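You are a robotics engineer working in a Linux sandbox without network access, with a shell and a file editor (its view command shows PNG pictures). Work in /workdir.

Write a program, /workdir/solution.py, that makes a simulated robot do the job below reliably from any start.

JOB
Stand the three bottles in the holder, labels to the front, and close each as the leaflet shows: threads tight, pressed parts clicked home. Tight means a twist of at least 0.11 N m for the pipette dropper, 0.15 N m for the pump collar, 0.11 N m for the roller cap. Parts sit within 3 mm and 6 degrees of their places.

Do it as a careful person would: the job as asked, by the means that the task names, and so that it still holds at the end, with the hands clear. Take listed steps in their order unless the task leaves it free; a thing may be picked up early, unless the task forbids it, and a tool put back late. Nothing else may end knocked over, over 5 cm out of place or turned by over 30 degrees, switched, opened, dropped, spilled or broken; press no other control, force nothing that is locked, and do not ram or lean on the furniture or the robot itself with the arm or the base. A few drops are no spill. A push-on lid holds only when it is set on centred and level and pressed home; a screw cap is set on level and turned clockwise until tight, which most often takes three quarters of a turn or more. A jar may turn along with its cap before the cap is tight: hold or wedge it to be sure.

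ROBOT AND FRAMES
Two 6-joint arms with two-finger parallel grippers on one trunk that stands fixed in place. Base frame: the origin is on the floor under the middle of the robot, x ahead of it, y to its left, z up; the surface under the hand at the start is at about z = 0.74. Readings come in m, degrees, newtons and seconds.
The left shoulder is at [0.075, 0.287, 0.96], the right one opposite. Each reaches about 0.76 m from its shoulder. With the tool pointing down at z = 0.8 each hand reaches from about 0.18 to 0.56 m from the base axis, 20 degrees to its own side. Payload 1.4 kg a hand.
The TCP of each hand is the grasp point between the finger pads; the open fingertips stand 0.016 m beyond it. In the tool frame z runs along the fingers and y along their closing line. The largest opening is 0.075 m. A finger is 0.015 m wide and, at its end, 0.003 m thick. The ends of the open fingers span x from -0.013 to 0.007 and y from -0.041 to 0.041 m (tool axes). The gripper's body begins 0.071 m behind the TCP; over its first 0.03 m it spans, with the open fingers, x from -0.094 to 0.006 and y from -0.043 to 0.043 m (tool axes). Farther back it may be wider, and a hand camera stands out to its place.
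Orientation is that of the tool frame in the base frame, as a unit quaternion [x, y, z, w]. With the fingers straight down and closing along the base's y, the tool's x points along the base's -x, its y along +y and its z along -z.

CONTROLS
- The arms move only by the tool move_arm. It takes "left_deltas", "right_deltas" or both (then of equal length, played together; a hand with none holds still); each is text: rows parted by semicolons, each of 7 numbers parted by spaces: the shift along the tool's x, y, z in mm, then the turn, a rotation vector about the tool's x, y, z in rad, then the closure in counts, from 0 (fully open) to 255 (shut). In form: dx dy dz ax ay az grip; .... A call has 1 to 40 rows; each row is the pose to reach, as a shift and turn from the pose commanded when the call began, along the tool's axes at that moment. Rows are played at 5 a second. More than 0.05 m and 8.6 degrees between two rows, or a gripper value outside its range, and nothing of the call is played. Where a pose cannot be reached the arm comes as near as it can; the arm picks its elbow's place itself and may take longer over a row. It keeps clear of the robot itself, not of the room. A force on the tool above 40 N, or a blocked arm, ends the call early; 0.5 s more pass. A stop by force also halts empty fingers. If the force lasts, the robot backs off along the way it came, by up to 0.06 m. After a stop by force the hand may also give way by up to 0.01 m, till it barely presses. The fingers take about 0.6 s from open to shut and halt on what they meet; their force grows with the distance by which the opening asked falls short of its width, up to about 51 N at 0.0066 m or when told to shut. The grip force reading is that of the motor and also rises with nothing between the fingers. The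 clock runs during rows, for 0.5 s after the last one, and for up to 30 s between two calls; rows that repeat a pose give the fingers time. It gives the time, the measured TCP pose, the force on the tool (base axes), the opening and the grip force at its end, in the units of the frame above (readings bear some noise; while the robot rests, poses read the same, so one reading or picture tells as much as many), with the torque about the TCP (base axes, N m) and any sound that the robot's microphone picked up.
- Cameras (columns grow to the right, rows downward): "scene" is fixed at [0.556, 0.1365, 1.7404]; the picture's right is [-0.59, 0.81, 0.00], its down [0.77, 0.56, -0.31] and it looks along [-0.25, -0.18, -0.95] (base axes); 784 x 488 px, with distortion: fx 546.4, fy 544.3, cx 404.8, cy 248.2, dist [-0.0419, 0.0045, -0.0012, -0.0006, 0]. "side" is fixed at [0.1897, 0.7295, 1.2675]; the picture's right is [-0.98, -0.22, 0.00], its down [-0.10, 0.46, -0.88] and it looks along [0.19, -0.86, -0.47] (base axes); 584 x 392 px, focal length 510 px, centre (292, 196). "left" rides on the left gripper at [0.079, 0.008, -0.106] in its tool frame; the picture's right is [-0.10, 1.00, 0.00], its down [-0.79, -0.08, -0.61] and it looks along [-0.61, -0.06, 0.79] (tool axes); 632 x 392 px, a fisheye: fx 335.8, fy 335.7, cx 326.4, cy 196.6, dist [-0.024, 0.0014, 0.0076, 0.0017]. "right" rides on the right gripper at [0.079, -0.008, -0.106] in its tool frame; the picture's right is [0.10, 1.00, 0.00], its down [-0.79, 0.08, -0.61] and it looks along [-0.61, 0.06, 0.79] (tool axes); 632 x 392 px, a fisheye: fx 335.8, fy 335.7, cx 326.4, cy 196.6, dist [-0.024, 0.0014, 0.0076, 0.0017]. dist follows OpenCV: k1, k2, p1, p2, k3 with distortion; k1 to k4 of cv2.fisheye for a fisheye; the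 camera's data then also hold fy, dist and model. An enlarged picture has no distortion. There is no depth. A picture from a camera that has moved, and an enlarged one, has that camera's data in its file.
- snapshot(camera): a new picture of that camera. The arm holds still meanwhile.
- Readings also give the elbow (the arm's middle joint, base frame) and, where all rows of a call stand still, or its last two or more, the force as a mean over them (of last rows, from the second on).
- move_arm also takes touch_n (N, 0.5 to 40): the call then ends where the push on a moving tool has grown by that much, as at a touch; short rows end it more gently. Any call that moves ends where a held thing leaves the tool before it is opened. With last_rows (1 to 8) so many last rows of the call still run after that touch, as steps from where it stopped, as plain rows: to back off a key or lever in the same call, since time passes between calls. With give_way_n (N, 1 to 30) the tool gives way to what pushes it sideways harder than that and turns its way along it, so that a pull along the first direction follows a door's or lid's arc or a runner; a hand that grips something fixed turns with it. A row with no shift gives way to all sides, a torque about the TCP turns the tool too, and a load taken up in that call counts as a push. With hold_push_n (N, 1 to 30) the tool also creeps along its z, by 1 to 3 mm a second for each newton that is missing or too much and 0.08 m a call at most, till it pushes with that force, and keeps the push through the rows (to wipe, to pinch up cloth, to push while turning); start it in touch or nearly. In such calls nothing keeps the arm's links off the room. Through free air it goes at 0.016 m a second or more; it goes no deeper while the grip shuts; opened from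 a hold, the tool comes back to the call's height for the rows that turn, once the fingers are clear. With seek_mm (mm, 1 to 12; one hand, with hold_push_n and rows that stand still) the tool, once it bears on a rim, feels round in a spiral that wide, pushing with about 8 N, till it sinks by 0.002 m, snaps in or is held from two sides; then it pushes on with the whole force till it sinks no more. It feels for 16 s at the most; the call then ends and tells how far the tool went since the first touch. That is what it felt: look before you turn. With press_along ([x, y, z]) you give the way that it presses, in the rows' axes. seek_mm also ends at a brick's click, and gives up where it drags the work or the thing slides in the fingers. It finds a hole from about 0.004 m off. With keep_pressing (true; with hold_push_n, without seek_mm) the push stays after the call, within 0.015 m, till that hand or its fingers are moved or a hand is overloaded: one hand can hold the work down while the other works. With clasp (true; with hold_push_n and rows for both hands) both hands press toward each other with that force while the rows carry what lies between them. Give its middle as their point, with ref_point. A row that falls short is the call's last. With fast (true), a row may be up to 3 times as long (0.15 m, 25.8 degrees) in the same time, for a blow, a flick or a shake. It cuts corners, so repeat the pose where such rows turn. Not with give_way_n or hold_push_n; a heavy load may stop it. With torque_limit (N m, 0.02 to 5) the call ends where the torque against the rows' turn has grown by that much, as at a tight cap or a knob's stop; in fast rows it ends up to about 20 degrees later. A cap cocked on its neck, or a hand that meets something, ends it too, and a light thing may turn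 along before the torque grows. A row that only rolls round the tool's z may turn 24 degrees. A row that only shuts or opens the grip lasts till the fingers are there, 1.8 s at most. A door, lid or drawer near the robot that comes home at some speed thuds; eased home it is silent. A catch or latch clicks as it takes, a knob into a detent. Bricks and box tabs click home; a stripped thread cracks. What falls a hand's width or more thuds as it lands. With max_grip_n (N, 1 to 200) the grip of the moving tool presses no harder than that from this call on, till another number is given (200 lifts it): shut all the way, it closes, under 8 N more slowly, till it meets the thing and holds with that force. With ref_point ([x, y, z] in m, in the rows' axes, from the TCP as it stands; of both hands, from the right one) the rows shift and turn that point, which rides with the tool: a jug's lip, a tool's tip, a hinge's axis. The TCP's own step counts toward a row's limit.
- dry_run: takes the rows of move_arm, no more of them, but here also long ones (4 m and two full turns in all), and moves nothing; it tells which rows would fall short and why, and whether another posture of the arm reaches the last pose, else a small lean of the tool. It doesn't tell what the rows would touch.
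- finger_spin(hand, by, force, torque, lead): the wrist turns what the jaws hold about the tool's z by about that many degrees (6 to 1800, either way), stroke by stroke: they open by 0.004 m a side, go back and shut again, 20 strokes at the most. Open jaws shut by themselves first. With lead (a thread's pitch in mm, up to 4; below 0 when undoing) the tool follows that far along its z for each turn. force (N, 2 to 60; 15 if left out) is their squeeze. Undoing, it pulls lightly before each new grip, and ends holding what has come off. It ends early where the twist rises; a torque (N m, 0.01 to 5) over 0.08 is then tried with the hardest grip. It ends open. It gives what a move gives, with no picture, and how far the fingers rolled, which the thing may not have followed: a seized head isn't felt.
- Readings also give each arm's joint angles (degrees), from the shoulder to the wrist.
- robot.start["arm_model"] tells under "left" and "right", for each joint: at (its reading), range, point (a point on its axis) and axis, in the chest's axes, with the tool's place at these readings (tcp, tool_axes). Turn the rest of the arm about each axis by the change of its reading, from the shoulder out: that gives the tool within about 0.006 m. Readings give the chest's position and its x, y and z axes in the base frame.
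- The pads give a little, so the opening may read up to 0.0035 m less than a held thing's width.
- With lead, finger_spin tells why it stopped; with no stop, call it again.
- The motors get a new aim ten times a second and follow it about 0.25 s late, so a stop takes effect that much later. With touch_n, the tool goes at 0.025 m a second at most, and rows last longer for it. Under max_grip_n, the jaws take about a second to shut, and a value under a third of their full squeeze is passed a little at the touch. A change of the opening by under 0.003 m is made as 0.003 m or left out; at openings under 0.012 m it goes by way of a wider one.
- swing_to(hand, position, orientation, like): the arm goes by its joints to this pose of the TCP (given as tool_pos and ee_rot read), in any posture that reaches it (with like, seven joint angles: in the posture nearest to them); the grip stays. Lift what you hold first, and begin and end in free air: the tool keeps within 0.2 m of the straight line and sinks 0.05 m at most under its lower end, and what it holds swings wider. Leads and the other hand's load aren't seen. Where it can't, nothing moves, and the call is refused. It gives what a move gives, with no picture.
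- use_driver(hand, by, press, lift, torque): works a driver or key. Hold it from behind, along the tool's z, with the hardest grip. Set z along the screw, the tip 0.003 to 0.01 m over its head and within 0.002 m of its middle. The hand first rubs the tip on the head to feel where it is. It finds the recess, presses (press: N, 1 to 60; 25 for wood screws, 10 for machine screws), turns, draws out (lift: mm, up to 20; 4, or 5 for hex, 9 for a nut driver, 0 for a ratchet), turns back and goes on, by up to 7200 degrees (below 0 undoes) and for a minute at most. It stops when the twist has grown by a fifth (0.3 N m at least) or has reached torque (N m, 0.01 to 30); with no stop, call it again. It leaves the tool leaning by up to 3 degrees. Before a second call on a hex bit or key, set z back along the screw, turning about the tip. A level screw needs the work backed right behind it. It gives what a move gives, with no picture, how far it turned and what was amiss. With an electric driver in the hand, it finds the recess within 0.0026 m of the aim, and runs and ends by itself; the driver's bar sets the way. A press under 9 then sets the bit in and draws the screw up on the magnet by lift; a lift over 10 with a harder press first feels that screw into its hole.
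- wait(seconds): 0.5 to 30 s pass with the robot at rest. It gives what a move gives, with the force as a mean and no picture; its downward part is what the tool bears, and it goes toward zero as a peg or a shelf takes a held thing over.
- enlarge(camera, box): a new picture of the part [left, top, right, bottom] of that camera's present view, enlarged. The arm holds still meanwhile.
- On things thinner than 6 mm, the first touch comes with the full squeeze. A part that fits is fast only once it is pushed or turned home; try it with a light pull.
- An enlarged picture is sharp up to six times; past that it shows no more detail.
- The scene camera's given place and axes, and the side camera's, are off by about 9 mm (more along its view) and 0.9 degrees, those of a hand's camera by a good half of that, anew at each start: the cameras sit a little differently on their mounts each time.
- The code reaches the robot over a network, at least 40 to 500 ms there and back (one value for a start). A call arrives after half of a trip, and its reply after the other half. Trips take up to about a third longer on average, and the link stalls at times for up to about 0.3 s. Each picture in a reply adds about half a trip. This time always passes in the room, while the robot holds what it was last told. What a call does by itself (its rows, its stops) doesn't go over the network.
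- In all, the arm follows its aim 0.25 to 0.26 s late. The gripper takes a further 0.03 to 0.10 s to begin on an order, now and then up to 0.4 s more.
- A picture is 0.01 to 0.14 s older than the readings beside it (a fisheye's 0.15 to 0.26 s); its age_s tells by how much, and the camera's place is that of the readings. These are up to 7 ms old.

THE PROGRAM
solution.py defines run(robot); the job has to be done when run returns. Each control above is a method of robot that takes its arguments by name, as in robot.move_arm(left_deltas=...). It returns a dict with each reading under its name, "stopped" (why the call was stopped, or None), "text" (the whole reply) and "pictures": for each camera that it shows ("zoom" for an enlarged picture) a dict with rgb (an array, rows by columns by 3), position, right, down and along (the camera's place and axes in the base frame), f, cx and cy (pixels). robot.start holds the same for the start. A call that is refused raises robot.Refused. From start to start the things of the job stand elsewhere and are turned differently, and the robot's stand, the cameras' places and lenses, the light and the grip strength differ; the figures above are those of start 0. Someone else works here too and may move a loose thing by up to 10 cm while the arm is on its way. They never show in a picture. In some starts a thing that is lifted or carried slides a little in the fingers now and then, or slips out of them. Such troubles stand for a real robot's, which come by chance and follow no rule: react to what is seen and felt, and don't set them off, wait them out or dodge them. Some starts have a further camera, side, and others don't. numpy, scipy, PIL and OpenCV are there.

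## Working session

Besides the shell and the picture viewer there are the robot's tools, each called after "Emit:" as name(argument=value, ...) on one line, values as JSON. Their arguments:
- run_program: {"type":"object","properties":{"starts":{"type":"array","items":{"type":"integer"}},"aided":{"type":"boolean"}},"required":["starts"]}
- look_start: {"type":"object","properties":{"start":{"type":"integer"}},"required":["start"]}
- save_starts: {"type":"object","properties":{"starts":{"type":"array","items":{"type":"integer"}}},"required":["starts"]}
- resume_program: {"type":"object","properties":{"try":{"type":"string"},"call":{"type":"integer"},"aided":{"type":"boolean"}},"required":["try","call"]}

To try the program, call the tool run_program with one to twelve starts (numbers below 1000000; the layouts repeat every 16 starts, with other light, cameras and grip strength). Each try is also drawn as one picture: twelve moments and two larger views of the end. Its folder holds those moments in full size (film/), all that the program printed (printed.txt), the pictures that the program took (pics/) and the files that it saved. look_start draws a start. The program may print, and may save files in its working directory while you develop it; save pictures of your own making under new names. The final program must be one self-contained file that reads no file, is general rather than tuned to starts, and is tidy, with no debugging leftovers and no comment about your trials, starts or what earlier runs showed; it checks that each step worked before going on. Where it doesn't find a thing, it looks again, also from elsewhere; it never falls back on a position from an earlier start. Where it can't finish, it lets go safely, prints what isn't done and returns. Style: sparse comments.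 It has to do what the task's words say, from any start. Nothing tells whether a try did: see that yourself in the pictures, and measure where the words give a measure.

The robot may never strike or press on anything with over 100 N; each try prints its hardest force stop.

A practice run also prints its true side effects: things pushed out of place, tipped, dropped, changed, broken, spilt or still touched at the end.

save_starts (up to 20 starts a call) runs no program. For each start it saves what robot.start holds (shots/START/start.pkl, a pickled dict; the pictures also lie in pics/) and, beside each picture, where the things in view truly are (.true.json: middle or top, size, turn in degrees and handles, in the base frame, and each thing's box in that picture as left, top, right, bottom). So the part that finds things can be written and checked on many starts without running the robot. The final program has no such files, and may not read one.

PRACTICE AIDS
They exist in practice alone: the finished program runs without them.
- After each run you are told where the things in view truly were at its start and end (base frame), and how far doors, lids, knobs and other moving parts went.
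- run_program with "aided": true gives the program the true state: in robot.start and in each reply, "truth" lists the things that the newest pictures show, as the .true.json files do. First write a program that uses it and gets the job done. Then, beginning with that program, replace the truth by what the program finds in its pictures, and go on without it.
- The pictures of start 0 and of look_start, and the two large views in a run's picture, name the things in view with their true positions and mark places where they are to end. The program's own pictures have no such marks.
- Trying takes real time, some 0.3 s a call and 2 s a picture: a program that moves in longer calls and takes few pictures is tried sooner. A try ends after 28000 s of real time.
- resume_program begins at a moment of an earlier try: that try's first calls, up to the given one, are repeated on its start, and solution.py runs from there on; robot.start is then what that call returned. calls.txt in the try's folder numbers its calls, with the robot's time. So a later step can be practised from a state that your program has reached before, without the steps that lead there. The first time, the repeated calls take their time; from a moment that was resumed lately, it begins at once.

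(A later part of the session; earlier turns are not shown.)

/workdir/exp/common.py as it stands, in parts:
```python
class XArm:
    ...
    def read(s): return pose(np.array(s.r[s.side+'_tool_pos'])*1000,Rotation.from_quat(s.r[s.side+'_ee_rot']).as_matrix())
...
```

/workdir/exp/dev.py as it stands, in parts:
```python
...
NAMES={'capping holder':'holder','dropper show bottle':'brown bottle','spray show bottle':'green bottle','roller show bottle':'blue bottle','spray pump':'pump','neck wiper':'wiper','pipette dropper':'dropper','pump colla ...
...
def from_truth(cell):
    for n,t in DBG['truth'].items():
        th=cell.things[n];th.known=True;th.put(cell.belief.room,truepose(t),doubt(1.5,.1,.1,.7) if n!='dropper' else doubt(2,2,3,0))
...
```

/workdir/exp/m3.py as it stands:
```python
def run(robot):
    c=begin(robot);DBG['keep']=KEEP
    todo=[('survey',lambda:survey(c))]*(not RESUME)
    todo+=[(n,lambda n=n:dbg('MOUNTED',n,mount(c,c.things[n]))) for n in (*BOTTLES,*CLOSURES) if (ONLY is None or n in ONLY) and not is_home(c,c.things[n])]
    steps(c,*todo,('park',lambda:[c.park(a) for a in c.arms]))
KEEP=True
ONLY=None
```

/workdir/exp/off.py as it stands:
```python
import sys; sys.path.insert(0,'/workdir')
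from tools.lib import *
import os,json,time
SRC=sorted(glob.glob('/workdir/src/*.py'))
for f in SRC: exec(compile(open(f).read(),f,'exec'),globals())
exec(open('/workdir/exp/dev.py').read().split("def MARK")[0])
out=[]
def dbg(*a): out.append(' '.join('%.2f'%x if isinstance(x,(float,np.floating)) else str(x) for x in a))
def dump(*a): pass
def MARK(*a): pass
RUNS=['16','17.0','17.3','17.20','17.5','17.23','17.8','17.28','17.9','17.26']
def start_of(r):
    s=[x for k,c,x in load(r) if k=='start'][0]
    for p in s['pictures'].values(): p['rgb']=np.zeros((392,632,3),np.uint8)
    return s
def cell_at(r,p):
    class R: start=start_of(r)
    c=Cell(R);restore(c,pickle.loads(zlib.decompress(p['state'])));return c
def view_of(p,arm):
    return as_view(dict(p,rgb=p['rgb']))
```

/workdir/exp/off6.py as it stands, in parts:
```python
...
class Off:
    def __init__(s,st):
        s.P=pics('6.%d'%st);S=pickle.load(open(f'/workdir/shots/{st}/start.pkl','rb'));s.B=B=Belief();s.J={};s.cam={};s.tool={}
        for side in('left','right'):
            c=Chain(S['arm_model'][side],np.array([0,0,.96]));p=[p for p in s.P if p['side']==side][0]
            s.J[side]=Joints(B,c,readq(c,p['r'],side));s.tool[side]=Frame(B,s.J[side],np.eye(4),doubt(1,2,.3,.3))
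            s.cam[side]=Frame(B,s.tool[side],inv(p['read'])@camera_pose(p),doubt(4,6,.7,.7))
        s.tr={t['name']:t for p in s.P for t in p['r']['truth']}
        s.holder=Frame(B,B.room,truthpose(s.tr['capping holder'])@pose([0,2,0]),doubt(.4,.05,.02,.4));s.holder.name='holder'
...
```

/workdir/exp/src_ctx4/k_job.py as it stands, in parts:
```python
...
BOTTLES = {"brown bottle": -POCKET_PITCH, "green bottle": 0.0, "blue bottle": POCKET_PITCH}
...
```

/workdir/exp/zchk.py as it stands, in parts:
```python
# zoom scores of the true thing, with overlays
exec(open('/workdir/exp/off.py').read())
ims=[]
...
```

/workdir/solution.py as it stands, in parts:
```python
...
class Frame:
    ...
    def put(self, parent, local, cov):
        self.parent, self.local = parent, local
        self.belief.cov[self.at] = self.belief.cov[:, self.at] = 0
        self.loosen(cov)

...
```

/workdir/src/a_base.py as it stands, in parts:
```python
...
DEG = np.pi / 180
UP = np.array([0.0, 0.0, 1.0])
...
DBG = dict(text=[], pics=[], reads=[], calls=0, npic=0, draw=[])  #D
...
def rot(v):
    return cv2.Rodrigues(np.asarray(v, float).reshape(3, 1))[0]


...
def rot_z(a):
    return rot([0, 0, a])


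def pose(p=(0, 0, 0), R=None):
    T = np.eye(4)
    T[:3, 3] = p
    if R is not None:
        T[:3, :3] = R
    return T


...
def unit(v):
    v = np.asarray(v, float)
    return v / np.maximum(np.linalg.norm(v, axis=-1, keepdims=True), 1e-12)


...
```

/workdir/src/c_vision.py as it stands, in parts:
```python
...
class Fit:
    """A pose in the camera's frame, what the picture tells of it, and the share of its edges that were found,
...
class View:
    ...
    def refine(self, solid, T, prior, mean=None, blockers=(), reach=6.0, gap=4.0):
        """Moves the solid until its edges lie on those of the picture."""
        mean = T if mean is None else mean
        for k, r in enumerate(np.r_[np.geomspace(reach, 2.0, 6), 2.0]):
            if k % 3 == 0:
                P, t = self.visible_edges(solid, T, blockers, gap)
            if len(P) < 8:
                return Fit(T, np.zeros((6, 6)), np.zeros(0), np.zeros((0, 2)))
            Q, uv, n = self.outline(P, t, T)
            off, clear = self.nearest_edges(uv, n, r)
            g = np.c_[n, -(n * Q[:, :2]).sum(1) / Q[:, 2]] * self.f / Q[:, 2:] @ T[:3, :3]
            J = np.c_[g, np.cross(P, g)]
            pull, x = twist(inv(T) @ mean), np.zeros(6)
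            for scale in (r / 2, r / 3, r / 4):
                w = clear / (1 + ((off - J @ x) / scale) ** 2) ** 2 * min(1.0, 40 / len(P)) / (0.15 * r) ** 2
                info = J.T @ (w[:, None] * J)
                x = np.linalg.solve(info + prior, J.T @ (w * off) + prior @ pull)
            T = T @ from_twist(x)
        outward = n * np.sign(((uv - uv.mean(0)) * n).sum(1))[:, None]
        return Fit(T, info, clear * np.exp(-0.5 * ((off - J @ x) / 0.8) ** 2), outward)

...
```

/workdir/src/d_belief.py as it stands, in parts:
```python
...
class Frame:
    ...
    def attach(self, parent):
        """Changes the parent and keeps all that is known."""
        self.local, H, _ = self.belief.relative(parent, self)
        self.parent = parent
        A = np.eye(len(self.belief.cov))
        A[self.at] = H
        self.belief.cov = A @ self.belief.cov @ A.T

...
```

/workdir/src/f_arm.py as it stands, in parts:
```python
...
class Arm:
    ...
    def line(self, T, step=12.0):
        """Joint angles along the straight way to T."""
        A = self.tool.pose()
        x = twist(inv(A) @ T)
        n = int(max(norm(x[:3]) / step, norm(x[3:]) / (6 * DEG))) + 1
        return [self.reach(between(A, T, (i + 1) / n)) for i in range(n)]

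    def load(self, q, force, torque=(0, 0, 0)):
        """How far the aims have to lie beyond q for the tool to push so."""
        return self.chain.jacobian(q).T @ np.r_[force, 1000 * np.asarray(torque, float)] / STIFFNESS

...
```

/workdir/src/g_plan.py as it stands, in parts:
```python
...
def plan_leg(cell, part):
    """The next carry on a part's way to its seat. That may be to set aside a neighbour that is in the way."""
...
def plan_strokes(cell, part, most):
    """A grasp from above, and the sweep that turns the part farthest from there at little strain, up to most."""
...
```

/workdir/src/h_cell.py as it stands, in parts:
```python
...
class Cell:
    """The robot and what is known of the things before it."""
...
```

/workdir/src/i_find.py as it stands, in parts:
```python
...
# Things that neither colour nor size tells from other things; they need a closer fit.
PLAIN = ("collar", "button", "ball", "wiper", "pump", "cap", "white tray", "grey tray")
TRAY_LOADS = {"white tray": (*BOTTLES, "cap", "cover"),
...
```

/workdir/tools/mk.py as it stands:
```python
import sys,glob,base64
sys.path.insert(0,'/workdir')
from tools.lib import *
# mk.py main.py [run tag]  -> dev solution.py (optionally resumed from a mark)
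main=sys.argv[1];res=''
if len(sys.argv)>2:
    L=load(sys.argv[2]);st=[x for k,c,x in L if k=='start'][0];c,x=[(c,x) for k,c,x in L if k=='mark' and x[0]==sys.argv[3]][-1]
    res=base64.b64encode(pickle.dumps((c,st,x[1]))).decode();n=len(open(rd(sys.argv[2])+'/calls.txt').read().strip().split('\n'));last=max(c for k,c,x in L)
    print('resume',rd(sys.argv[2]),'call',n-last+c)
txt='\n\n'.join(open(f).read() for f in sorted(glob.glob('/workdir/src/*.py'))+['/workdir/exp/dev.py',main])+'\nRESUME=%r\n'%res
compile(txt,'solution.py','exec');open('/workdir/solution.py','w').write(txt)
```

View /workdir/v/a.jpg

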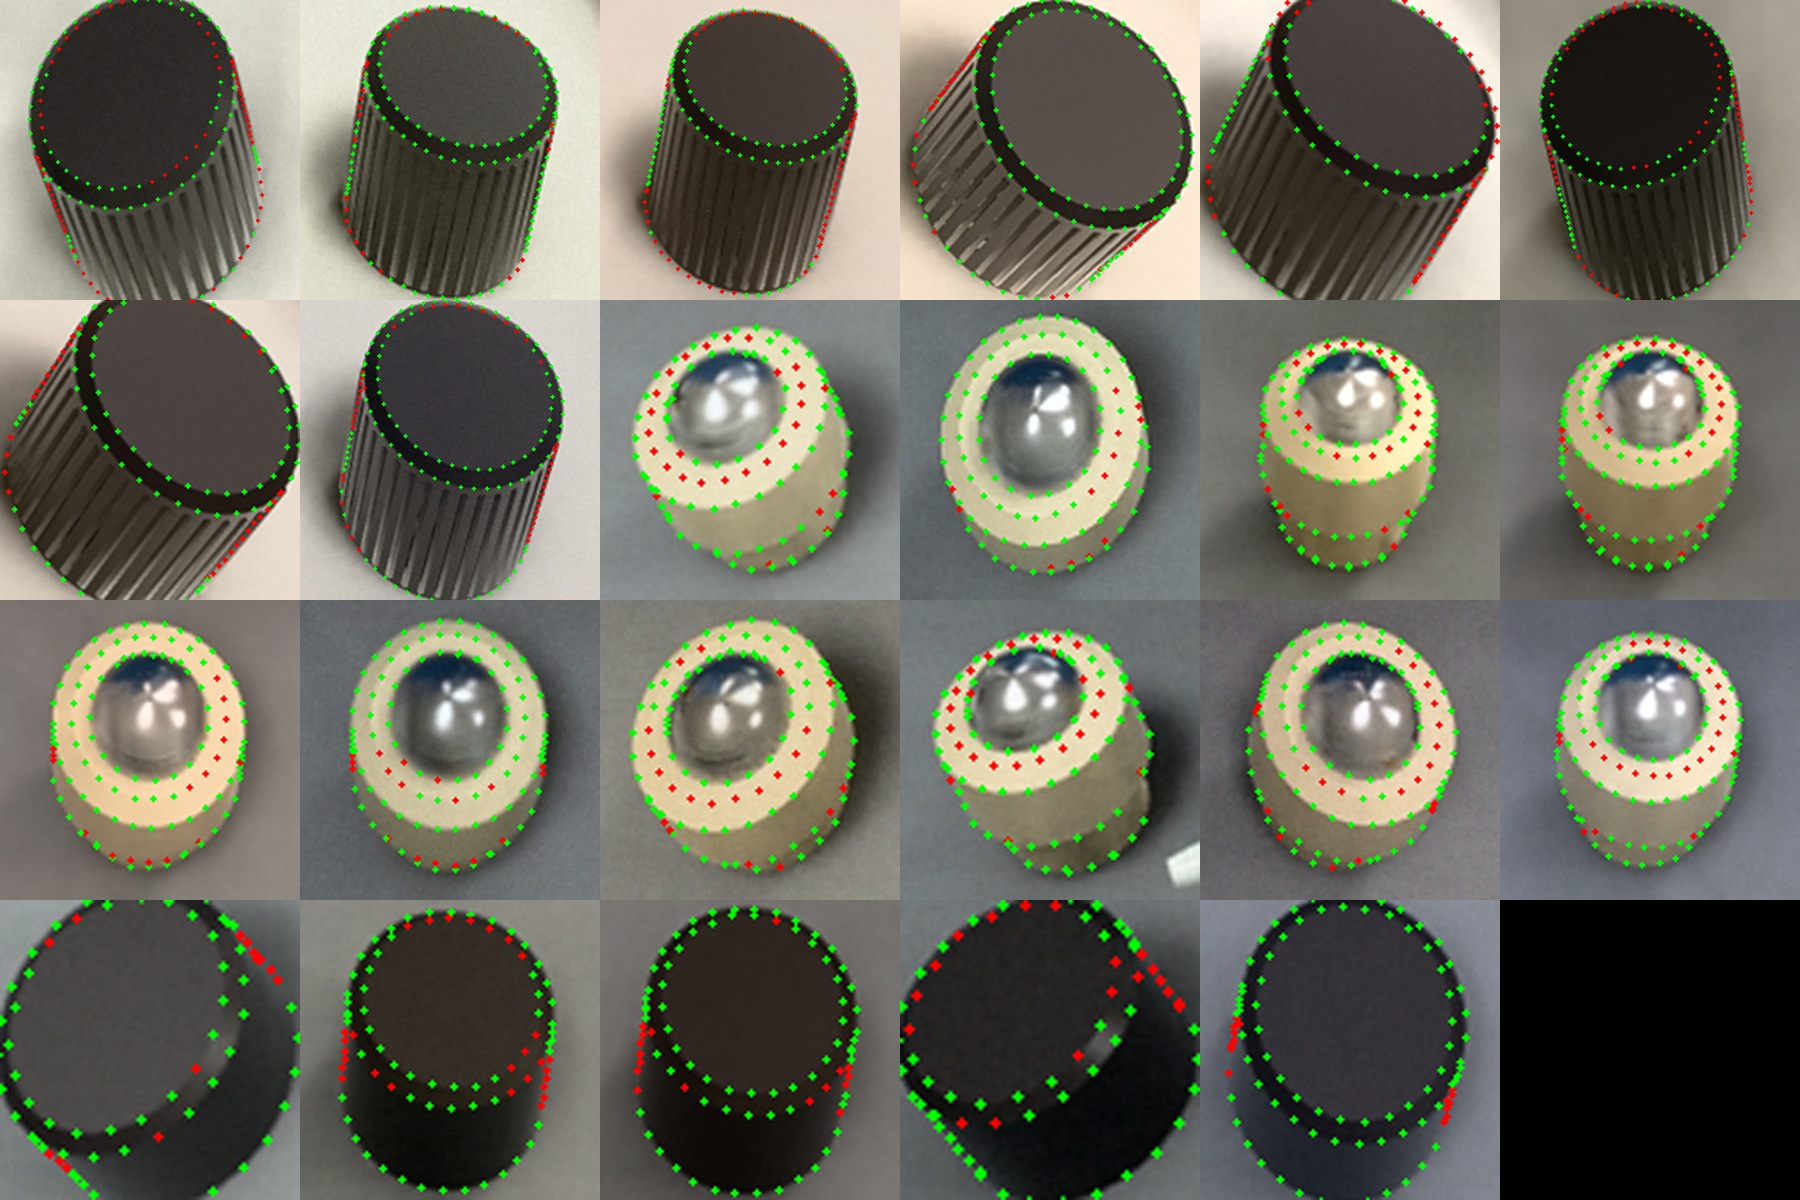

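```bash
cd /workdir && python3 - <<'E'
import sys; sys.path.insert(0,'/workdir')
from tools.ed import *
sub('src/c_vision.py','''        return Fit(T, info, clear * np.exp(-0.5 * ((off - J @ x) / 0.8) ** 2), outward)''','''        near = np.clip(0.2 * self.f / Q[:, 2], 0.8, 1.3)
        return Fit(T, info, clear * np.exp(-0.5 * ((off - J @ x) / near) ** 2), outward)''')
sub('src/i_find.py','"pump", "cap", "white tray"','"pump", "white tray"')
E
cat > exp/planchk.py <<'E'
exec(open('/workdir/exp/off.py').read())
DROP={3:(-.71,.70,0),8:(-.89,.46,0),12:(.42,-.9,0),15:(.54,-.81,-.22)}
def fake(st):
    class R: start=pickle.load(open(f'/workdir/shots/{st}/start.pkl','rb'))
    c=Cell(R);DBG['truth']={}
    for s in (st,st+16,st+32):
      for f in glob.glob(f'/workdir/shots/{s}/pics/*.true.json'):
        j=json.load(open(f))
        for t in (j if isinstance(j,list) else j['things']):
            if t['name'] in NAMES: DBG['truth'].setdefault(NAMES[t['name']],t)
    from_truth(c);th=c.things;g=th['grey tray'];g.known=True;g.local=th['rack'].local@pose([0,-72,0]);th['pump'].attach(th['rack'])
    if st in DROP:
        z=unit(DROP[st]);x=unit(np.cross(UP,z));th['dropper'].local=pose(np.array(DBG['truth']['dropper']['centre'])*1000,np.c_[x,np.cross(z,x),z])@pose([0,0,-49.5])
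    if st==15: th['wiper'].local=pose([476,-166,751],rot_z(-161*DEG)@rot([0,71*DEG,0]))@pose([0,0,-6.6])
    return c
def f(l): return l[5:].replace('None','').replace('array','').replace('np.float64','')
for st in map(int,sys.argv[2:]):
    c=fake(st);th=c.things;print('--',st,[n for n in th if not th[n].known]);t0=time.time();line=[]
    for n in(*BOTTLES,*CLOSURES):
        p=th[n];seat=c.seats[n]
        for leg in range(5*(p.known and(sys.argv[1]=='all' or n in sys.argv[1]))):
            out.clear()
            try: g,spot=plan_leg(c,p)
            except Failed as e: line.append('FAIL '+str(e));break
            cost=[float(l.split(g.part.name)[1].split()[0]) for l in out if l.startswith('PLAN '+g.part.name)][0 if g.part is p else -1]
            line.append('%s:%s%d%s/%.0f%s'%(g.part.name[:5],g.arm.side[0],round(g.lean/DEG),'h%d s%d'%(g.hold.height,g.spin/DEG) if g.hold.side else'',cost,'>' if spot is not None else''))
            if spot is None: break
            g.part.put(c.belief.room,spot,np.zeros((6,6)))
        p.put(seat.base,seat.local,np.zeros((6,6)));p.known=True
        if n in SCREWED and sys.argv[1]=='all': g,sw=plan_strokes(c,p,np.pi);line.append('(%s%d %d)'%(g.arm.side[0],round(g.lean/DEG),round(sw/DEG)))
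    print('  ',' '.join(line),'%.0fs'%(time.time()-t0),flush=True)
E
export OMP_NUM_THREADS=1; python3 exp/planchk.py all 0 1 2 3 4 5 6 7 > /tmp/o1 2>&1 & python3 exp/planchk.py all 8 9 10 11 12 13 14 15 > /tmp/o2 2>&1; wait; cat /tmp/o1 /tmp/o2
```

```text
-- 0 []
   brown:l15/0 green:l22/0 blue :l22/0 dropp:r15h62 s180/9> wiper:r28/2 dropp:r28h62 s180/3 (r8 180) pump:r8/2 colla:r22/1 (r15 180) butto:r8/0 cover:l22/0 ball:r22/1 cap:l22/0 (r15 180) 12s
-- 1 []
   brown:r28/2 green:l28/2 blue :l15/1 wiper:r22/1 dropp:r0h62 s0/7 (r8 180) pump:r15/2 colla:r22/1 (r15 180) butto:r8/0 cover:l34/2 ball:r22/1 cap:l15/0 (r15 180) 9s
-- 2 []
   brown:r28/2 green:r28/1 blue :l28/1 wiper:r22/1 dropp:r-24h62 s0/7 (r8 180) pump:r8/2 colla:r22/1 (r15 180) butto:r8/0 cover:r22/0 ball:r22/1 cap:r15/0 (r15 180) 6s
-- 3 []
   brown:l34/2 green:l28/1 blue :l28/1 wiper:r22/1 dropp:r28h84 s180/7 (r28 100) pump:r28/3 colla:r22/1 (r15 160) butto:r15/0 cover:l34/2 ball:r22/1 cap:r22/1 (r15 180) 6s
-- 4 []
   brown:r40/4 green:l22/6> green:r34/2 blue :l34/8> blue :r34/2 wiper:r22/1 dropp:r15h62 s0/9> dropp:r28h62 s180/4 (r8 180) pump:r28/3 colla:r22/1 (r15 130) butto:r15/0 cover:r46/5 ball:r28/2 cap:r28/1 (r34 110) 11s
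-- 5 []
   brown:l34/3 green:l34/3 blue :l40/5 wiper:r22/1 dropp:r0h84 s0/8 (r8 180) pump:r8/2 colla:r22/1 (r8 180) butto:r8/0 cover:r22/0 ball:r22/1 cap:r15/0 (r8 180) 10s
-- 6 []
   brown:l15/0 green:l28/1 blue :l40/3 wiper:r22/2 dropp:r28h62 s180/3 (r8 180) pump:r8/2 colla:r22/1 (r15 180) butto:r8/0 cover:r22/0 ball:r22/1 cap:r15/0 (r15 180) 6s
-- 7 []
   brown:l22/1 green:l28/1 blue :r40/4 wiper:r22/1 dropp:r-17h62 s0/4 (r8 180) pump:r8/2 colla:r22/1 (r15 180) butto:r8/0 cover:r22/0 ball:r22/1 cap:r15/0 (r15 170) 6s
-- 8 []
   brown:l15/0 green:l15/0 blue :l15/0 wiper:r22/1 dropp:l40h84 s180/8 (l8 180) pump:r8/2 colla:r22/1 (r15 180) butto:r8/0 cover:l15/0 ball:r22/1 cap:l15/0 (r15 180) 7s
-- 9 []
   brown:r28/2 green:r28/2 blue :l34/2 wiper:r22/1 dropp:r-24h62 s0/4 (r8 180) pump:r8/2 colla:r22/1 (r15 160) butto:r8/0 cover:r22/0 ball:r22/1 cap:r15/0 (r15 180) 6s
-- 10 []
   brown:l22/0 green:l34/2 blue :l46/4 wiper:r22/1 dropp:r28h62 s180/3 (r8 180) pump:r15/2 colla:r22/1 (r15 180) butto:r8/0 cover:l34/2 ball:r22/1 cap:r22/0 (r15 180) 6s
-- 11 []
   brown:l40/3 green:r46/4 blue :l22/7> blue :r34/3 wiper:r28/2 dropp:r-17h62 s0/5 (r34 80) pump:r28/3 colla:r28/2 (r28 90) butto:r28/1 cover:r34/2 ball:r22/1 cap:r28/1 (r28 90) 5s
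-- 12 []
   brown:l22/1 green:l15/0 blue :l34/2 wiper:r22/1 dropp:r-9h84 s0/11 (l8 180) pump:r34/4 colla:r28/2 (l15 150) butto:r28/1 cover:l15/0 ball:r34/4 cap:l28/1 (l28 70) 5s
-- 13 []
   brown:l8/0 green:l15/0 blue :l28/1 wiper:r22/1 dropp:r22h62 s180/5 (l8 180) pump:r8/2 colla:r22/1 (r15 180) butto:r8/0 cover:l22/0 ball:r22/1 cap:r22/0 (r15 180) 6s
-- 14 []
   brown:l22/7> brown:r40/3 green:l34/2 blue :l22/1 wiper:r22/1 dropp:r8h62 s0/10> dropp:r-9h62 s0/5 (r28 100) pump:r22/2 colla:r22/1 (r22 130) butto:r15/1 cover:l34/2 ball:r22/1 cap:l22/0 (r15 160) 11s
-- 15 []
   brown:l15/0 green:l22/1 blue :l28/2 dropp:r15h62 s180/39> dropp:r8h62 s180/9> wiper:r22h12 s180/6 dropp:l34h62 s180/3 (l8 180) pump:r28/4 colla:r28/2 (l22 110) butto:r28/1 cover:l22/0 ball:r22/2 cap:l34/2 (r28 90) 16s
```

```bash
cd /workdir && python3 tools/mk.py exp/m3.py && python3 -m pyflakes solution.py 2>/dev/null | head
```

```text
(no output)
```

Emit:
run_program(starts=[13,6], aided=true)

```text
start 13: the program ran to its end; ended at 1512 s after 784 calls; force stops 0; side effects: none; picture: runs/018_start13/film.png
truly, at the start (base frame, m): capping holder middle [0.417, -0.061, 0.758], turned -34.0 degrees; dropper show bottle middle [0.506, 0.154, 0.781], turned -90.0 degrees; spray show bottle middle [0.437, 0.238, 0.781], turned -90.0 degrees; roller show bottle middle [0.512, 0.238, 0.781], turned -90.0 degrees; spray pump middle [0.494, -0.302, 0.789], turned -86.0 degrees; neck wiper middle [0.421, -0.221, 0.75], turned -86.0 degrees; pipette dropper middle [0.345, -0.335, 0.756], turned -32.0 degrees; pump collar middle [0.428, -0.321, 0.751], turned -86.0 degrees; spray button middle [0.352, -0.276, 0.751], turned -86.0 degrees; spray cover middle [0.37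, 0.239, 0.767], turned -90.0 degrees; roller ball middle [0.424, -0.271, 0.755], turned -86.0 degrees; roller cap middle [0.391, 0.154, 0.759], turned -90.0 degrees; show bottle tray middle [0.441, 0.196, 0.745], turned -90.0 degrees; closure tray middle [0.419, -0.272, 0.774], turned -86.0 degrees; show bottle leaflet middle [0.728, 0.009, 0.873], turned -85.0 degrees
truly, at the end (base frame, m): capping holder middle [0.417, -0.061, 0.758], turned -34.0 degrees; dropper show bottle middle [0.366, -0.022, 0.791], turned -33.0 degrees; spray show bottle middle [0.426, -0.062, 0.805], turned -34.0 degrees; roller show bottle middle [0.472, -0.094, 0.791], turned -36.0 degrees; spray pump middle [0.431, -0.065, 0.823], turned -58.0 degrees; neck wiper middle [0.366, -0.022, 0.827], turned -50.0 degrees; pipette dropper middle [0.366, -0.022, 0.815], turned 46.0 degrees; pump collar middle [0.435, -0.068, 0.845], turned -45.0 degrees; spray button middle [0.365, -0.293, 0.751], turned -83.0 degrees; spray cover middle [0.405, -0.032, 0.805], turned -138.0 degrees; roller ball middle [0.472, -0.094, 0.831], turned -72.0 degrees; roller cap middle [0.472, -0.094, 0.832], turned -98.0 degrees
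no arm can take the collar to its place
the green bottle isn't where it was
the cover is nowhere to be seen

start 6: the program ran to its end; ended at 1535 s after 869 calls; force stops 0; side effects: none; picture: runs/018_start6/film.png
truly, at the start (base frame, m): capping holder middle [0.426, -0.129, 0.758], turned -63.0 degrees; dropper show bottle middle [0.52, 0.117, 0.781], turned -79.0 degrees; spray show bottle middle [0.435, 0.186, 0.781], turned -79.0 degrees; roller show bottle middle [0.509, 0.201, 0.781], turned -79.0 degrees; spray pump middle [0.492, -0.406, 0.789], turned -90.0 degrees; neck wiper middle [0.425, -0.32, 0.751], turned -91.0 degrees; pipette dropper middle [0.379, -0.333, 0.756], turned -56.0 degrees; pump collar middle [0.425, -0.42, 0.751], turned -90.0 degrees; spray button middle [0.352, -0.37, 0.751], turned -90.0 degrees; spray cover middle [0.369, 0.173, 0.767], turned -79.0 degrees; roller ball middle [0.425, -0.37, 0.755], turned -90.0 degrees; roller cap middle [0.407, 0.095, 0.759], turned -79.0 degrees; closure tray middle [0.42, -0.37, 0.774], turned -90.0 degrees; face cloth middle [0.596, 0.366, 0.758], its own corners [[0.694, 0.454, 0.756], [0.505, 0.455, 0.747], [0.496, 0.303, 0.747], [0.694, 0.276, 0.751]], 39% lying open; face cloth tray middle [0.595, 0.365, 0.76], turned -90.0 degrees; show bottle tray middle [0.448, 0.146, 0.745], turned -79.0 degrees
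truly, at the end (base frame, m): capping holder middle [0.426, -0.129, 0.758], turned -63.0 degrees; dropper show bottle middle [0.401, -0.07, 0.791], turned -65.0 degrees; spray show bottle middle [0.373, -0.155, 0.778], turned -62.0 degrees; roller show bottle middle [0.459, -0.184, 0.791], turned -65.0 degrees; spray pump middle [0.356, -0.165, 0.764], turned -63.0 degrees; neck wiper middle [0.401, -0.07, 0.827], turned -88.0 degrees; pipette dropper middle [0.401, -0.07, 0.815], turned -74.0 degrees; pump collar middle [0.343, -0.172, 0.755], turned -65.0 degrees; spray button middle [0.363, -0.384, 0.751], turned -67.0 degrees; spray cover middle [0.377, -0.338, 0.767], turned -145.0 degrees; roller ball middle [0.459, -0.184, 0.831], turned -73.0 degrees; roller cap middle [0.459, -0.184, 0.832], turned -103.0 degrees
no arm can take the collar to its place
the green bottle isn't where it was
the green bottle isn't where it was
```

```bash
cd /workdir; grep -n '=====\|TROUBLE\|MOUNTED' runs/018_start13/log.txt | cut -c1-110 | head -70
```

```text
1:[0] ===== survey t=0 real 0
134:[40] ===== brown bottle t=95 real 210
151:[51] ===== held brown bottle t=120 real 252
157:[54] ===== over brown bottle t=125 real 264
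184:[67] MOUNTED brown bottle True
185:[67] ===== green bottle t=144 real 305
198:[75] ===== held green bottle t=158 real 330
204:[78] ===== over green bottle t=163 real 344
226:[89] MOUNTED green bottle True
227:[89] ===== blue bottle t=178 real 384
240:[97] ===== held blue bottle t=192 real 415
246:[100] ===== over blue bottle t=198 real 430
274:[114] MOUNTED blue bottle True
275:[114] ===== wiper t=224 real 498
288:[123] ===== held wiper t=246 real 534
295:[126] ===== over wiper t=249 real 547
326:[144] MOUNTED wiper True
327:[144] ===== dropper t=275 real 607
340:[152] ===== held dropper t=292 real 647
347:[155] ===== over dropper t=299 real 667
413:[201] MOUNTED dropper True
414:[201] ===== pump t=390 real 894
431:[212] ===== held pump t=418 real 941
438:[215] ===== over pump t=422 real 953
457:[226] MOUNTED pump True
458:[226] ===== collar t=437 real 987
471:[234] ===== held collar t=452 real 1013
478:[237] ===== over collar t=456 real 1026
566:[274] TROUBLE the collar isn't where it should be
676:[315] TROUBLE no arm can take the collar to its place
679:[318] TROUBLE no arm can take the collar to its place
682:[321] TROUBLE no arm can take the collar to its place
685:[324] TROUBLE no arm can take the collar to its place
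688:[327] TROUBLE no arm can take the collar to its place
691:[330] TROUBLE no arm can take the collar to its place
692:[333] MOUNTED collar False
693:[333] ===== button t=668 real 1535
714:[347] ===== held button t=700 real 1584
721:[350] TROUBLE the green bottle isn't where it was
739:[369] ===== held button t=735 real 1648
746:[372] TROUBLE the green bottle isn't where it was
764:[391] ===== held button t=770 real 1716
771:[394] TROUBLE the green bottle isn't where it was
789:[413] ===== held button t=804 real 1777
796:[416] TROUBLE the green bottle isn't where it was
814:[435] ===== held button t=838 real 1841
821:[438] TROUBLE the green bottle isn't where it was
839:[457] ===== held button t=873 real 1905
846:[460] TROUBLE the green bottle isn't where it was
864:[479] ===== held button t=907 real 1970
871:[482] TROUBLE the green bottle isn't where it was
877:[493] MOUNTED button False
878:[493] ===== cover t=929 real 2012
895:[504] ===== held cover t=953 real 2057
902:[507] ===== over cover t=958 real 2072
940:[531] TROUBLE the cover isn't where it should be
1338:[691] MOUNTED cover False
1339:[691] ===== ball t=1336 real 2945
1356:[702] ===== held ball t=1369 real 2989
1363:[705] ===== over ball t=1373 real 3001
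1398:[724] MOUNTED ball True
1399:[724] ===== cap t=1401 real 3077
1412:[732] ===== held cap t=1416 real 3105
1419:[735] ===== over cap t=1421 real 3119
1503:[783] MOUNTED cap True
1504:[783] ===== park t=1507 real 3335
1505:[784] ===== end t=1512 real 3342
```

```bash
cd /workdir && sed -n '431,570p' runs/018_start13/log.txt | grep -v ' pic \|settle' | cut -c1-210
```

```text
[212] ===== held pump t=418 real 941
[212]  turn 180.000 cost 0.336 rise 0.000
[214]   fit pump  sup 0.66 weak 0.50 n 423 surprise 0.9 [ 0.05 -0.14 -0.08  0.04 -0.2  -0.01] size -1.0%
[215]   fit holder  sup 0.86 weak 0.68 n 440 surprise 1.7 [ 0.66  1.12  0.34  0.4   0.07 -0.09] size -0.5%
[215]   fit green bottle  sup 0.62 weak 0.45 n 248 surprise 2.9 [-0.47 -0.3   0.44 -0.38  0.1   0.51] size 0.2%
[215] ===== over pump t=422 real 953
[215]  turn 180.000 cost 0.348 rise 0.000
[217]   fit green bottle  sup 0.62 weak 0.41 n 273 surprise 1.1 [ 1.81  0.03  0.13 -0.02 -0.28  0.02] size 0.3%
[217]   fit pump  sup 0.61 weak 0.49 n 349 surprise 0.4 [ 0.   -0.02 -0.05  0.04 -0.05  0.  ] size -1.1%
[217]  line up [-0.22 -0.35  0.  ] gap 9.864 tilt [-1.36  0.33 -0.17] <pump [420 -57 836 916] y-34 t2> <green  [419 -58 754 828] y-33 t0>
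[218]  swung in [-1.99 -1.19 49.34] entry 58 [-4.  -2.   0.8] lag [-0.17  1.25 -0.27  0.28 -0.09  0.08]
[219]   fit green bottle  sup 0.61 weak 0.40 n 249 surprise 1.6 [-1.65 -0.14 -0.72 -0.08  0.22  0.14] size 0.3%
[219]   fit pump  sup 0.57 weak 0.41 n 339 surprise 0.3 [ 0.01 -0.01 -0.02  0.01 -0.02  0.  ] size -1.1%
[219]  seen [-0.35 -1.83 49.82] <pump [418 -59 819 898] y-34 t1> <green  [419 -58 754 828] y-33 t0>
[220]  sink [ 0.19  0.48 27.1 ] [4.4 3.5 2. ]
[221]  sink [0.15 1.18 7.19] [-1.3  0.7  2.4]
[222]  sink [-0.22  1.06  2.64] [2.3 1.8 0.6]
[223]  down [-1.    0.47  1.35] [1.2 0.7 2.8] <pump [419 -59 770 850] y-33 t1> <green  [419 -58 754 828] y-33 t0>
[226]   fit green bottle  sup 0.68 weak 0.58 n 218 surprise 1.9 [-0.89  1.24  0.77  0.2   0.23  0.54] size 0.3%
[226]   fit pump  sup 0.72 weak 0.64 n 258 surprise 0.9 [-0.55  0.53  0.67  0.02 -0.29 -0.03] size -1.1%
[226]  left pump [-0.08 -0.62 75.52] [  0.2    0.15 179.81] <pump [419 -58 770 849] y-33 t0>
[226] MOUNTED pump True
[226] ===== collar t=437 real 987
[226] PLAN direct collar 1.136 here 0.747 there 0.173
[226] PLAN collar 1.136 right h 4.500 lean 22.000 spin 10.000 via None
[228]   fit collar  sup 0.75 weak 0.63 n 384 surprise 1.1 [ 0.42  0.08  0.19 -0.29 -0.26  0.1 ] size 1.3%
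[228]  close in [ 7.52  0.78 23.79] 24.876
[231]   fit collar  sup 0.80 weak 0.62 n 570 surprise 1.6 [-1.05  0.6   0.5  -0.09  0.12  0.09] size 1.3%
[231]  close in [ 0.87  1.5  -0.91] -0.513
[232]  gripped 25.400
[234]   fit collar  sup 0.74 weak 0.45 n 516 surprise 1.0 [-0.11 -0.33  0.18 -0.1   0.    0.  ] size 1.1%
[234] ===== held collar t=452 real 1013
[234]  turn 80.000 cost 0.455 rise 0.000
[236]   fit collar  sup 0.75 weak 0.56 n 518 surprise 0.2 [-0.09 -0.01  0.08 -0.01  0.   -0.  ] size 1.2%
[237]   fit holder  sup 0.88 weak 0.67 n 351 surprise 1.5 [ 0.31  1.47 -0.57  0.29  0.11 -0.01] size -0.5%
[237]   fit green bottle  sup 0.79 weak 0.65 n 179 surprise 1.3 [-0.08  0.01  0.14 -0.01 -0.14 -0.12] size 0.3%
[237] ===== over collar t=456 real 1026
[237]  turn 80.000 cost 0.485 rise 0.000
[239]   fit green bottle SLIP sup 0.80 weak 0.37 n 179 surprise 1.8 [ 3.1   1.37  2.17 -0.7  -0.84 -0.41] size 0.3%
[239]   fit collar  sup 0.74 weak 0.55 n 400 surprise 0.2 [-0.   -0.02  0.   -0.01 -0.    0.  ] size 1.2%
[239]  line up [-0.95 -1.22  0.  ] gap 22.262 tilt [-0.04 -3.91  0.37] <collar [424 -54 851 868] y-40 t4> <green  [419 -58 754 828] y-33 t0>
[241]   fit green bottle  sup 0.78 weak 0.71 n 175 surprise 2.9 [-1.18 -0.85 -1.19 -0.11  0.44  0.  ] size 0.3%
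[241]   fit collar  sup 0.75 weak 0.57 n 396 surprise 0.5 [ 0.   -0.03 -0.04 -0.01  0.01  0.  ] size 1.2%
[241]  line up [ 0.15 -0.1   0.  ] gap 23.249 tilt [-0.45 -4.33  0.52] <collar [425 -54 851 868] y-40 t4> <green  [419 -58 754 828] y-33 t0>
[242]  swung in [-0.41  0.88  9.  ] entry 11 [-7.6 -4.8  1.7] lag [-0.09  2.02  0.    0.05 -0.04  0.17]
[243]   fit green bottle SLIP sup 0.82 weak 0.74 n 234 surprise 2.4 [-0.8  -2.68 -4.97 -1.24  0.2   0.19] size 0.3%
[243]   fit collar SLIP sup 0.57 weak 0.31 n 367 surprise 1.0 [ 1.88  0.57 -1.46  0.21  3.97 -0.15] size 1.2%
[243]  seen [0.25 2.94 9.45] <collar [419 -58 825 840] y-44 t0> <green  [419 -58 754 828] y-35 t0>
[243]  resting [ 0.32  2.04 10.21] size 0.77%
[243]  turn 80.000 cost 0.304 rise 0.000
[246]   fit green bottle SLIP sup 0.48 weak 0.14 n 361 surprise 6.1 [ 1.04  2.03 15.08  1.24 -0.99 -3.05] size 0.4%
[246]   fit collar SLIP sup 0.63 weak 0.40 n 407 surprise 0.9 [-3.04 -0.56  1.29  0.03 -0.41  0.05] size 0.7%
[246]  line up [-2.67 -2.87  0.  ] gap 6.015 tilt [ 0.47 -1.45  3.31] <collar [418 -58 845 860] y-45 t1> <green  [419 -58 773 849] y-36 t1>
[248]   NOT SEEN green bottle SLIP sup 0.41 weak 0.16 n 205 surprise 4.3 [ 4.05  3.68 -2.58 -2.69 -1.11 -0.14] size 0.4%
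[248]   fit collar  sup 0.65 weak 0.43 n 399 surprise 2.1 [-0.13 -0.01  0.    0.04  0.4   0.  ] size 0.7%
[248]  line up [-1.01 -1.39  0.  ] gap 22.052 tilt [ 0.1  -3.71  3.27] <collar [422 -55 859 876] y-45 t3> <green  [424 -54 788 864] y-36 t3>
[250]   NOT SEEN green bottle  sup 0.35 weak 0.16 n 192 surprise 3.3 [-1.87 -4.44 -1.11 -0.65 -0.09 -0.08] size 0.4%
[250]   fit collar  sup 0.65 weak 0.44 n 400 surprise 1.2 [-0.04  0.   -0.    0.03  0.18  0.  ] size 0.7%
[250]  line up [-0.58 -0.4   0.  ] gap 21.951 tilt [ 0.27 -3.82  3.38] <collar [423 -54 860 876] y-45 t3> <green  [425 -53 788 864] y-36 t3>
[252]   NOT SEEN green bottle  sup 0.36 weak 0.15 n 192 surprise 3.5 [-2.33 -4.96 -1.19 -1.15 -0.08 -0.15] size 0.4%
[252]   fit collar  sup 0.64 weak 0.42 n 401 surprise 0.7 [-0.02  0.01  0.01  0.    0.1   0.  ] size 0.7%
[252]  line up [-0.98 -0.34  0.  ] gap 21.937 tilt [ 0.32 -3.73  3.4 ] <collar [422 -54 860 876] y-45 t3> <green  [424 -53 788 864] y-36 t3>
[254]   NOT SEEN green bottle  sup 0.35 weak 0.15 n 194 surprise 3.3 [-2.33 -5.06 -1.25 -1.07 -0.04 -0.09] size 0.4%
[254]   fit collar  sup 0.65 weak 0.44 n 400 surprise 0.6 [-0.02  0.02  0.01  0.01  0.07  0.  ] size 0.7%
[254]  line up [-0.98 -0.43  0.  ] gap 21.782 tilt [ 0.34 -3.66  3.39] <collar [422 -54 859 876] y-45 t3> <green  [424 -53 788 864] y-36 t3>
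[256]   NOT SEEN green bottle SLIP sup 0.41 weak 0.14 n 193 surprise 2.5 [-2.84  0.44  2.26  3.06 -0.04 -0.57] size 0.4%
[256]   fit collar  sup 0.65 weak 0.42 n 399 surprise 0.4 [-0.01  0.01  0.02 -0.    0.05  0.  ] size 0.7%
[256]  line up [-1.06 -0.14 -0.  ] gap 21.883 tilt [ 0.48 -3.69  3.43] <collar [422 -54 860 876] y-45 t3> <green  [424 -53 788 864] y-36 t3>
[257]  swung in [ 0.12  3.19 18.51] entry 11 [-7.8 -5.2  7. ] lag [-0.02  3.22  0.07  0.22 -0.14  0.17]
[258]   fit green bottle SLIP sup 0.86 weak 0.77 n 270 surprise 4.2 [-1.48  5.95 10.11  0.14  1.3   0.28] size 0.4%
[258]   fit collar  sup 0.60 weak 0.50 n 343 surprise 1.3 [-0.    0.01  0.01 -0.04  0.15 -0.  ] size 0.7%
[258]  seen [ 0.07 -2.21  8.28] <collar [421 -54 847 862] y-46 t0> <green  [421 -54 776 850] y-36 t0>
[258]  resting [ 0.2  -3.42  9.26] size 0.17%
[258]  turn 80.000 cost 0.844 rise 0.000
[260]   fit green bottle SLIP sup 0.50 weak 0.06 n 332 surprise 5.8 [ 0.46  7.63 12.5   1.67 -0.21 -1.59] size 0.6%
[260]   fit collar SLIP sup 0.66 weak 0.47 n 395 surprise 0.4 [-0.31  0.07 -0.02  0.33  1.89 -0.13] size 0.2%
[260]  line up [-3.31 -3.56  0.  ] gap 10.454 tilt [-0.3   0.76  1.35] <collar [424 -52 868 883] y-49 t1> <green  [424 -52 797 871] y-39 t1>
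[262]   NOT SEEN green bottle SLIP sup 0.43 weak 0.12 n 167 surprise 2.7 [-0.68 -0.69  2.08  1.62 -0.81 -1.97] size 0.6%
[262]   fit collar  sup 0.64 weak 0.42 n 399 surprise 0.2 [-0.02 -0.01  0.   -0.02 -0.    0.01] size 0.2%
[262]  line up [ 1.05  0.16 -0.  ] gap 24.512 tilt [-0.4  -2.32  1.47] <collar [429 -48 881 896] y-49 t2> <green  [430 -47 809 885] y-39 t2>
[264]   NOT SEEN green bottle SLIP sup 0.43 weak 0.07 n 164 surprise 2.7 [-1.53 -0.44  1.72  1.51 -0.63 -1.99] size 0.6%
[264]   fit collar  sup 0.64 weak 0.40 n 399 surprise 0.2 [ 0.   -0.01 -0.02 -0.02  0.    0.  ] size 0.2%
[264]  line up [ 0.78  0.6  -0.  ] gap 24.365 tilt [-0.19 -2.36  1.57] <collar [428 -48 880 896] y-49 t2> <green  [429 -47 809 884] y-39 t2>
[266]   NOT SEEN green bottle SLIP sup 0.36 weak 0.15 n 188 surprise 4.3 [-1.93  0.46 -8.88  1.1  -0.71 -2.4 ] size 0.6%
[266]   fit collar  sup 0.64 weak 0.42 n 399 surprise 0.2 [-0.01 -0.01  0.01 -0.02 -0.01  0.  ] size 0.2%
[266]  line up [ 0.64  1.02 -0.  ] gap 24.500 tilt [-0.06 -2.42  1.64] <collar [427 -48 880 896] y-49 t2> <green  [429 -47 809 884] y-39 t2>
[268]   NOT SEEN green bottle  sup 0.37 weak 0.13 n 182 surprise 5.6 [-2.7  -4.74  1.75 -1.02  0.15 -0.8 ] size 0.6%
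[268]   fit collar  sup 0.65 weak 0.44 n 398 surprise 0.3 [-0.01  0.02  0.03 -0.01 -0.01  0.  ] size 0.2%
[268]  line up [0.28 0.63 0.  ] gap 24.289 tilt [-0.1  -2.23  1.6 ] <collar [427 -49 880 895] y-49 t2> <green  [428 -48 808 884] y-39 t2>
[269]  swung in [-1.75 -0.78  2.73] entry 11 [-3.8 -2.7  1.2] lag [-0.09  1.33 -0.41  0.2  -0.04  0.17]
[270]   fit green bottle SLIP sup 0.81 weak 0.70 n 208 surprise 2.6 [-2.91  0.35 -5.29 -0.21  1.13 -1.18] size 0.6%
[270]   fit collar  sup 0.75 weak 0.51 n 318 surprise 0.5 [ 0.01 -0.02 -0.   -0.06 -0.    0.  ] size 0.2%
[270]  seen [ 0.18 -1.89  7.74] <collar [421 -53 847 863] y-49 t3> <green  [419 -54 776 851] y-39 t3>
[271]  down [-0.63 -1.59  7.87] [0.  0.2 2.5] <collar [421 -53 847 863] y-49 t3> <green  [420 -54 776 851] y-39 t3>
[274]   NOT SEEN green bottle SLIP sup 0.12 weak 0.05 n 265 surprise 3.0 [ 5.27 -0.28 -3.29  1.34 -3.09  0.03] size 0.6%
[274]   NOT SEEN collar  sup 0.16 weak 0.03 n 341 surprise 1.8 [-0.84  2.15 -0.8   0.29  0.41  0.16] size 0.2%
[274] TROUBLE the collar isn't where it should be
[278] LOOK right [418.24 -54.6  740.  ] 0 ['collar']
[280]   fit holder SLIP sup 0.66 weak 0.24 n 345 surprise 2.1 [-5.07 -8.74 -1.11 -0.48  0.12 -0.39] size -0.4%
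[280]   NOT SEEN rack
```

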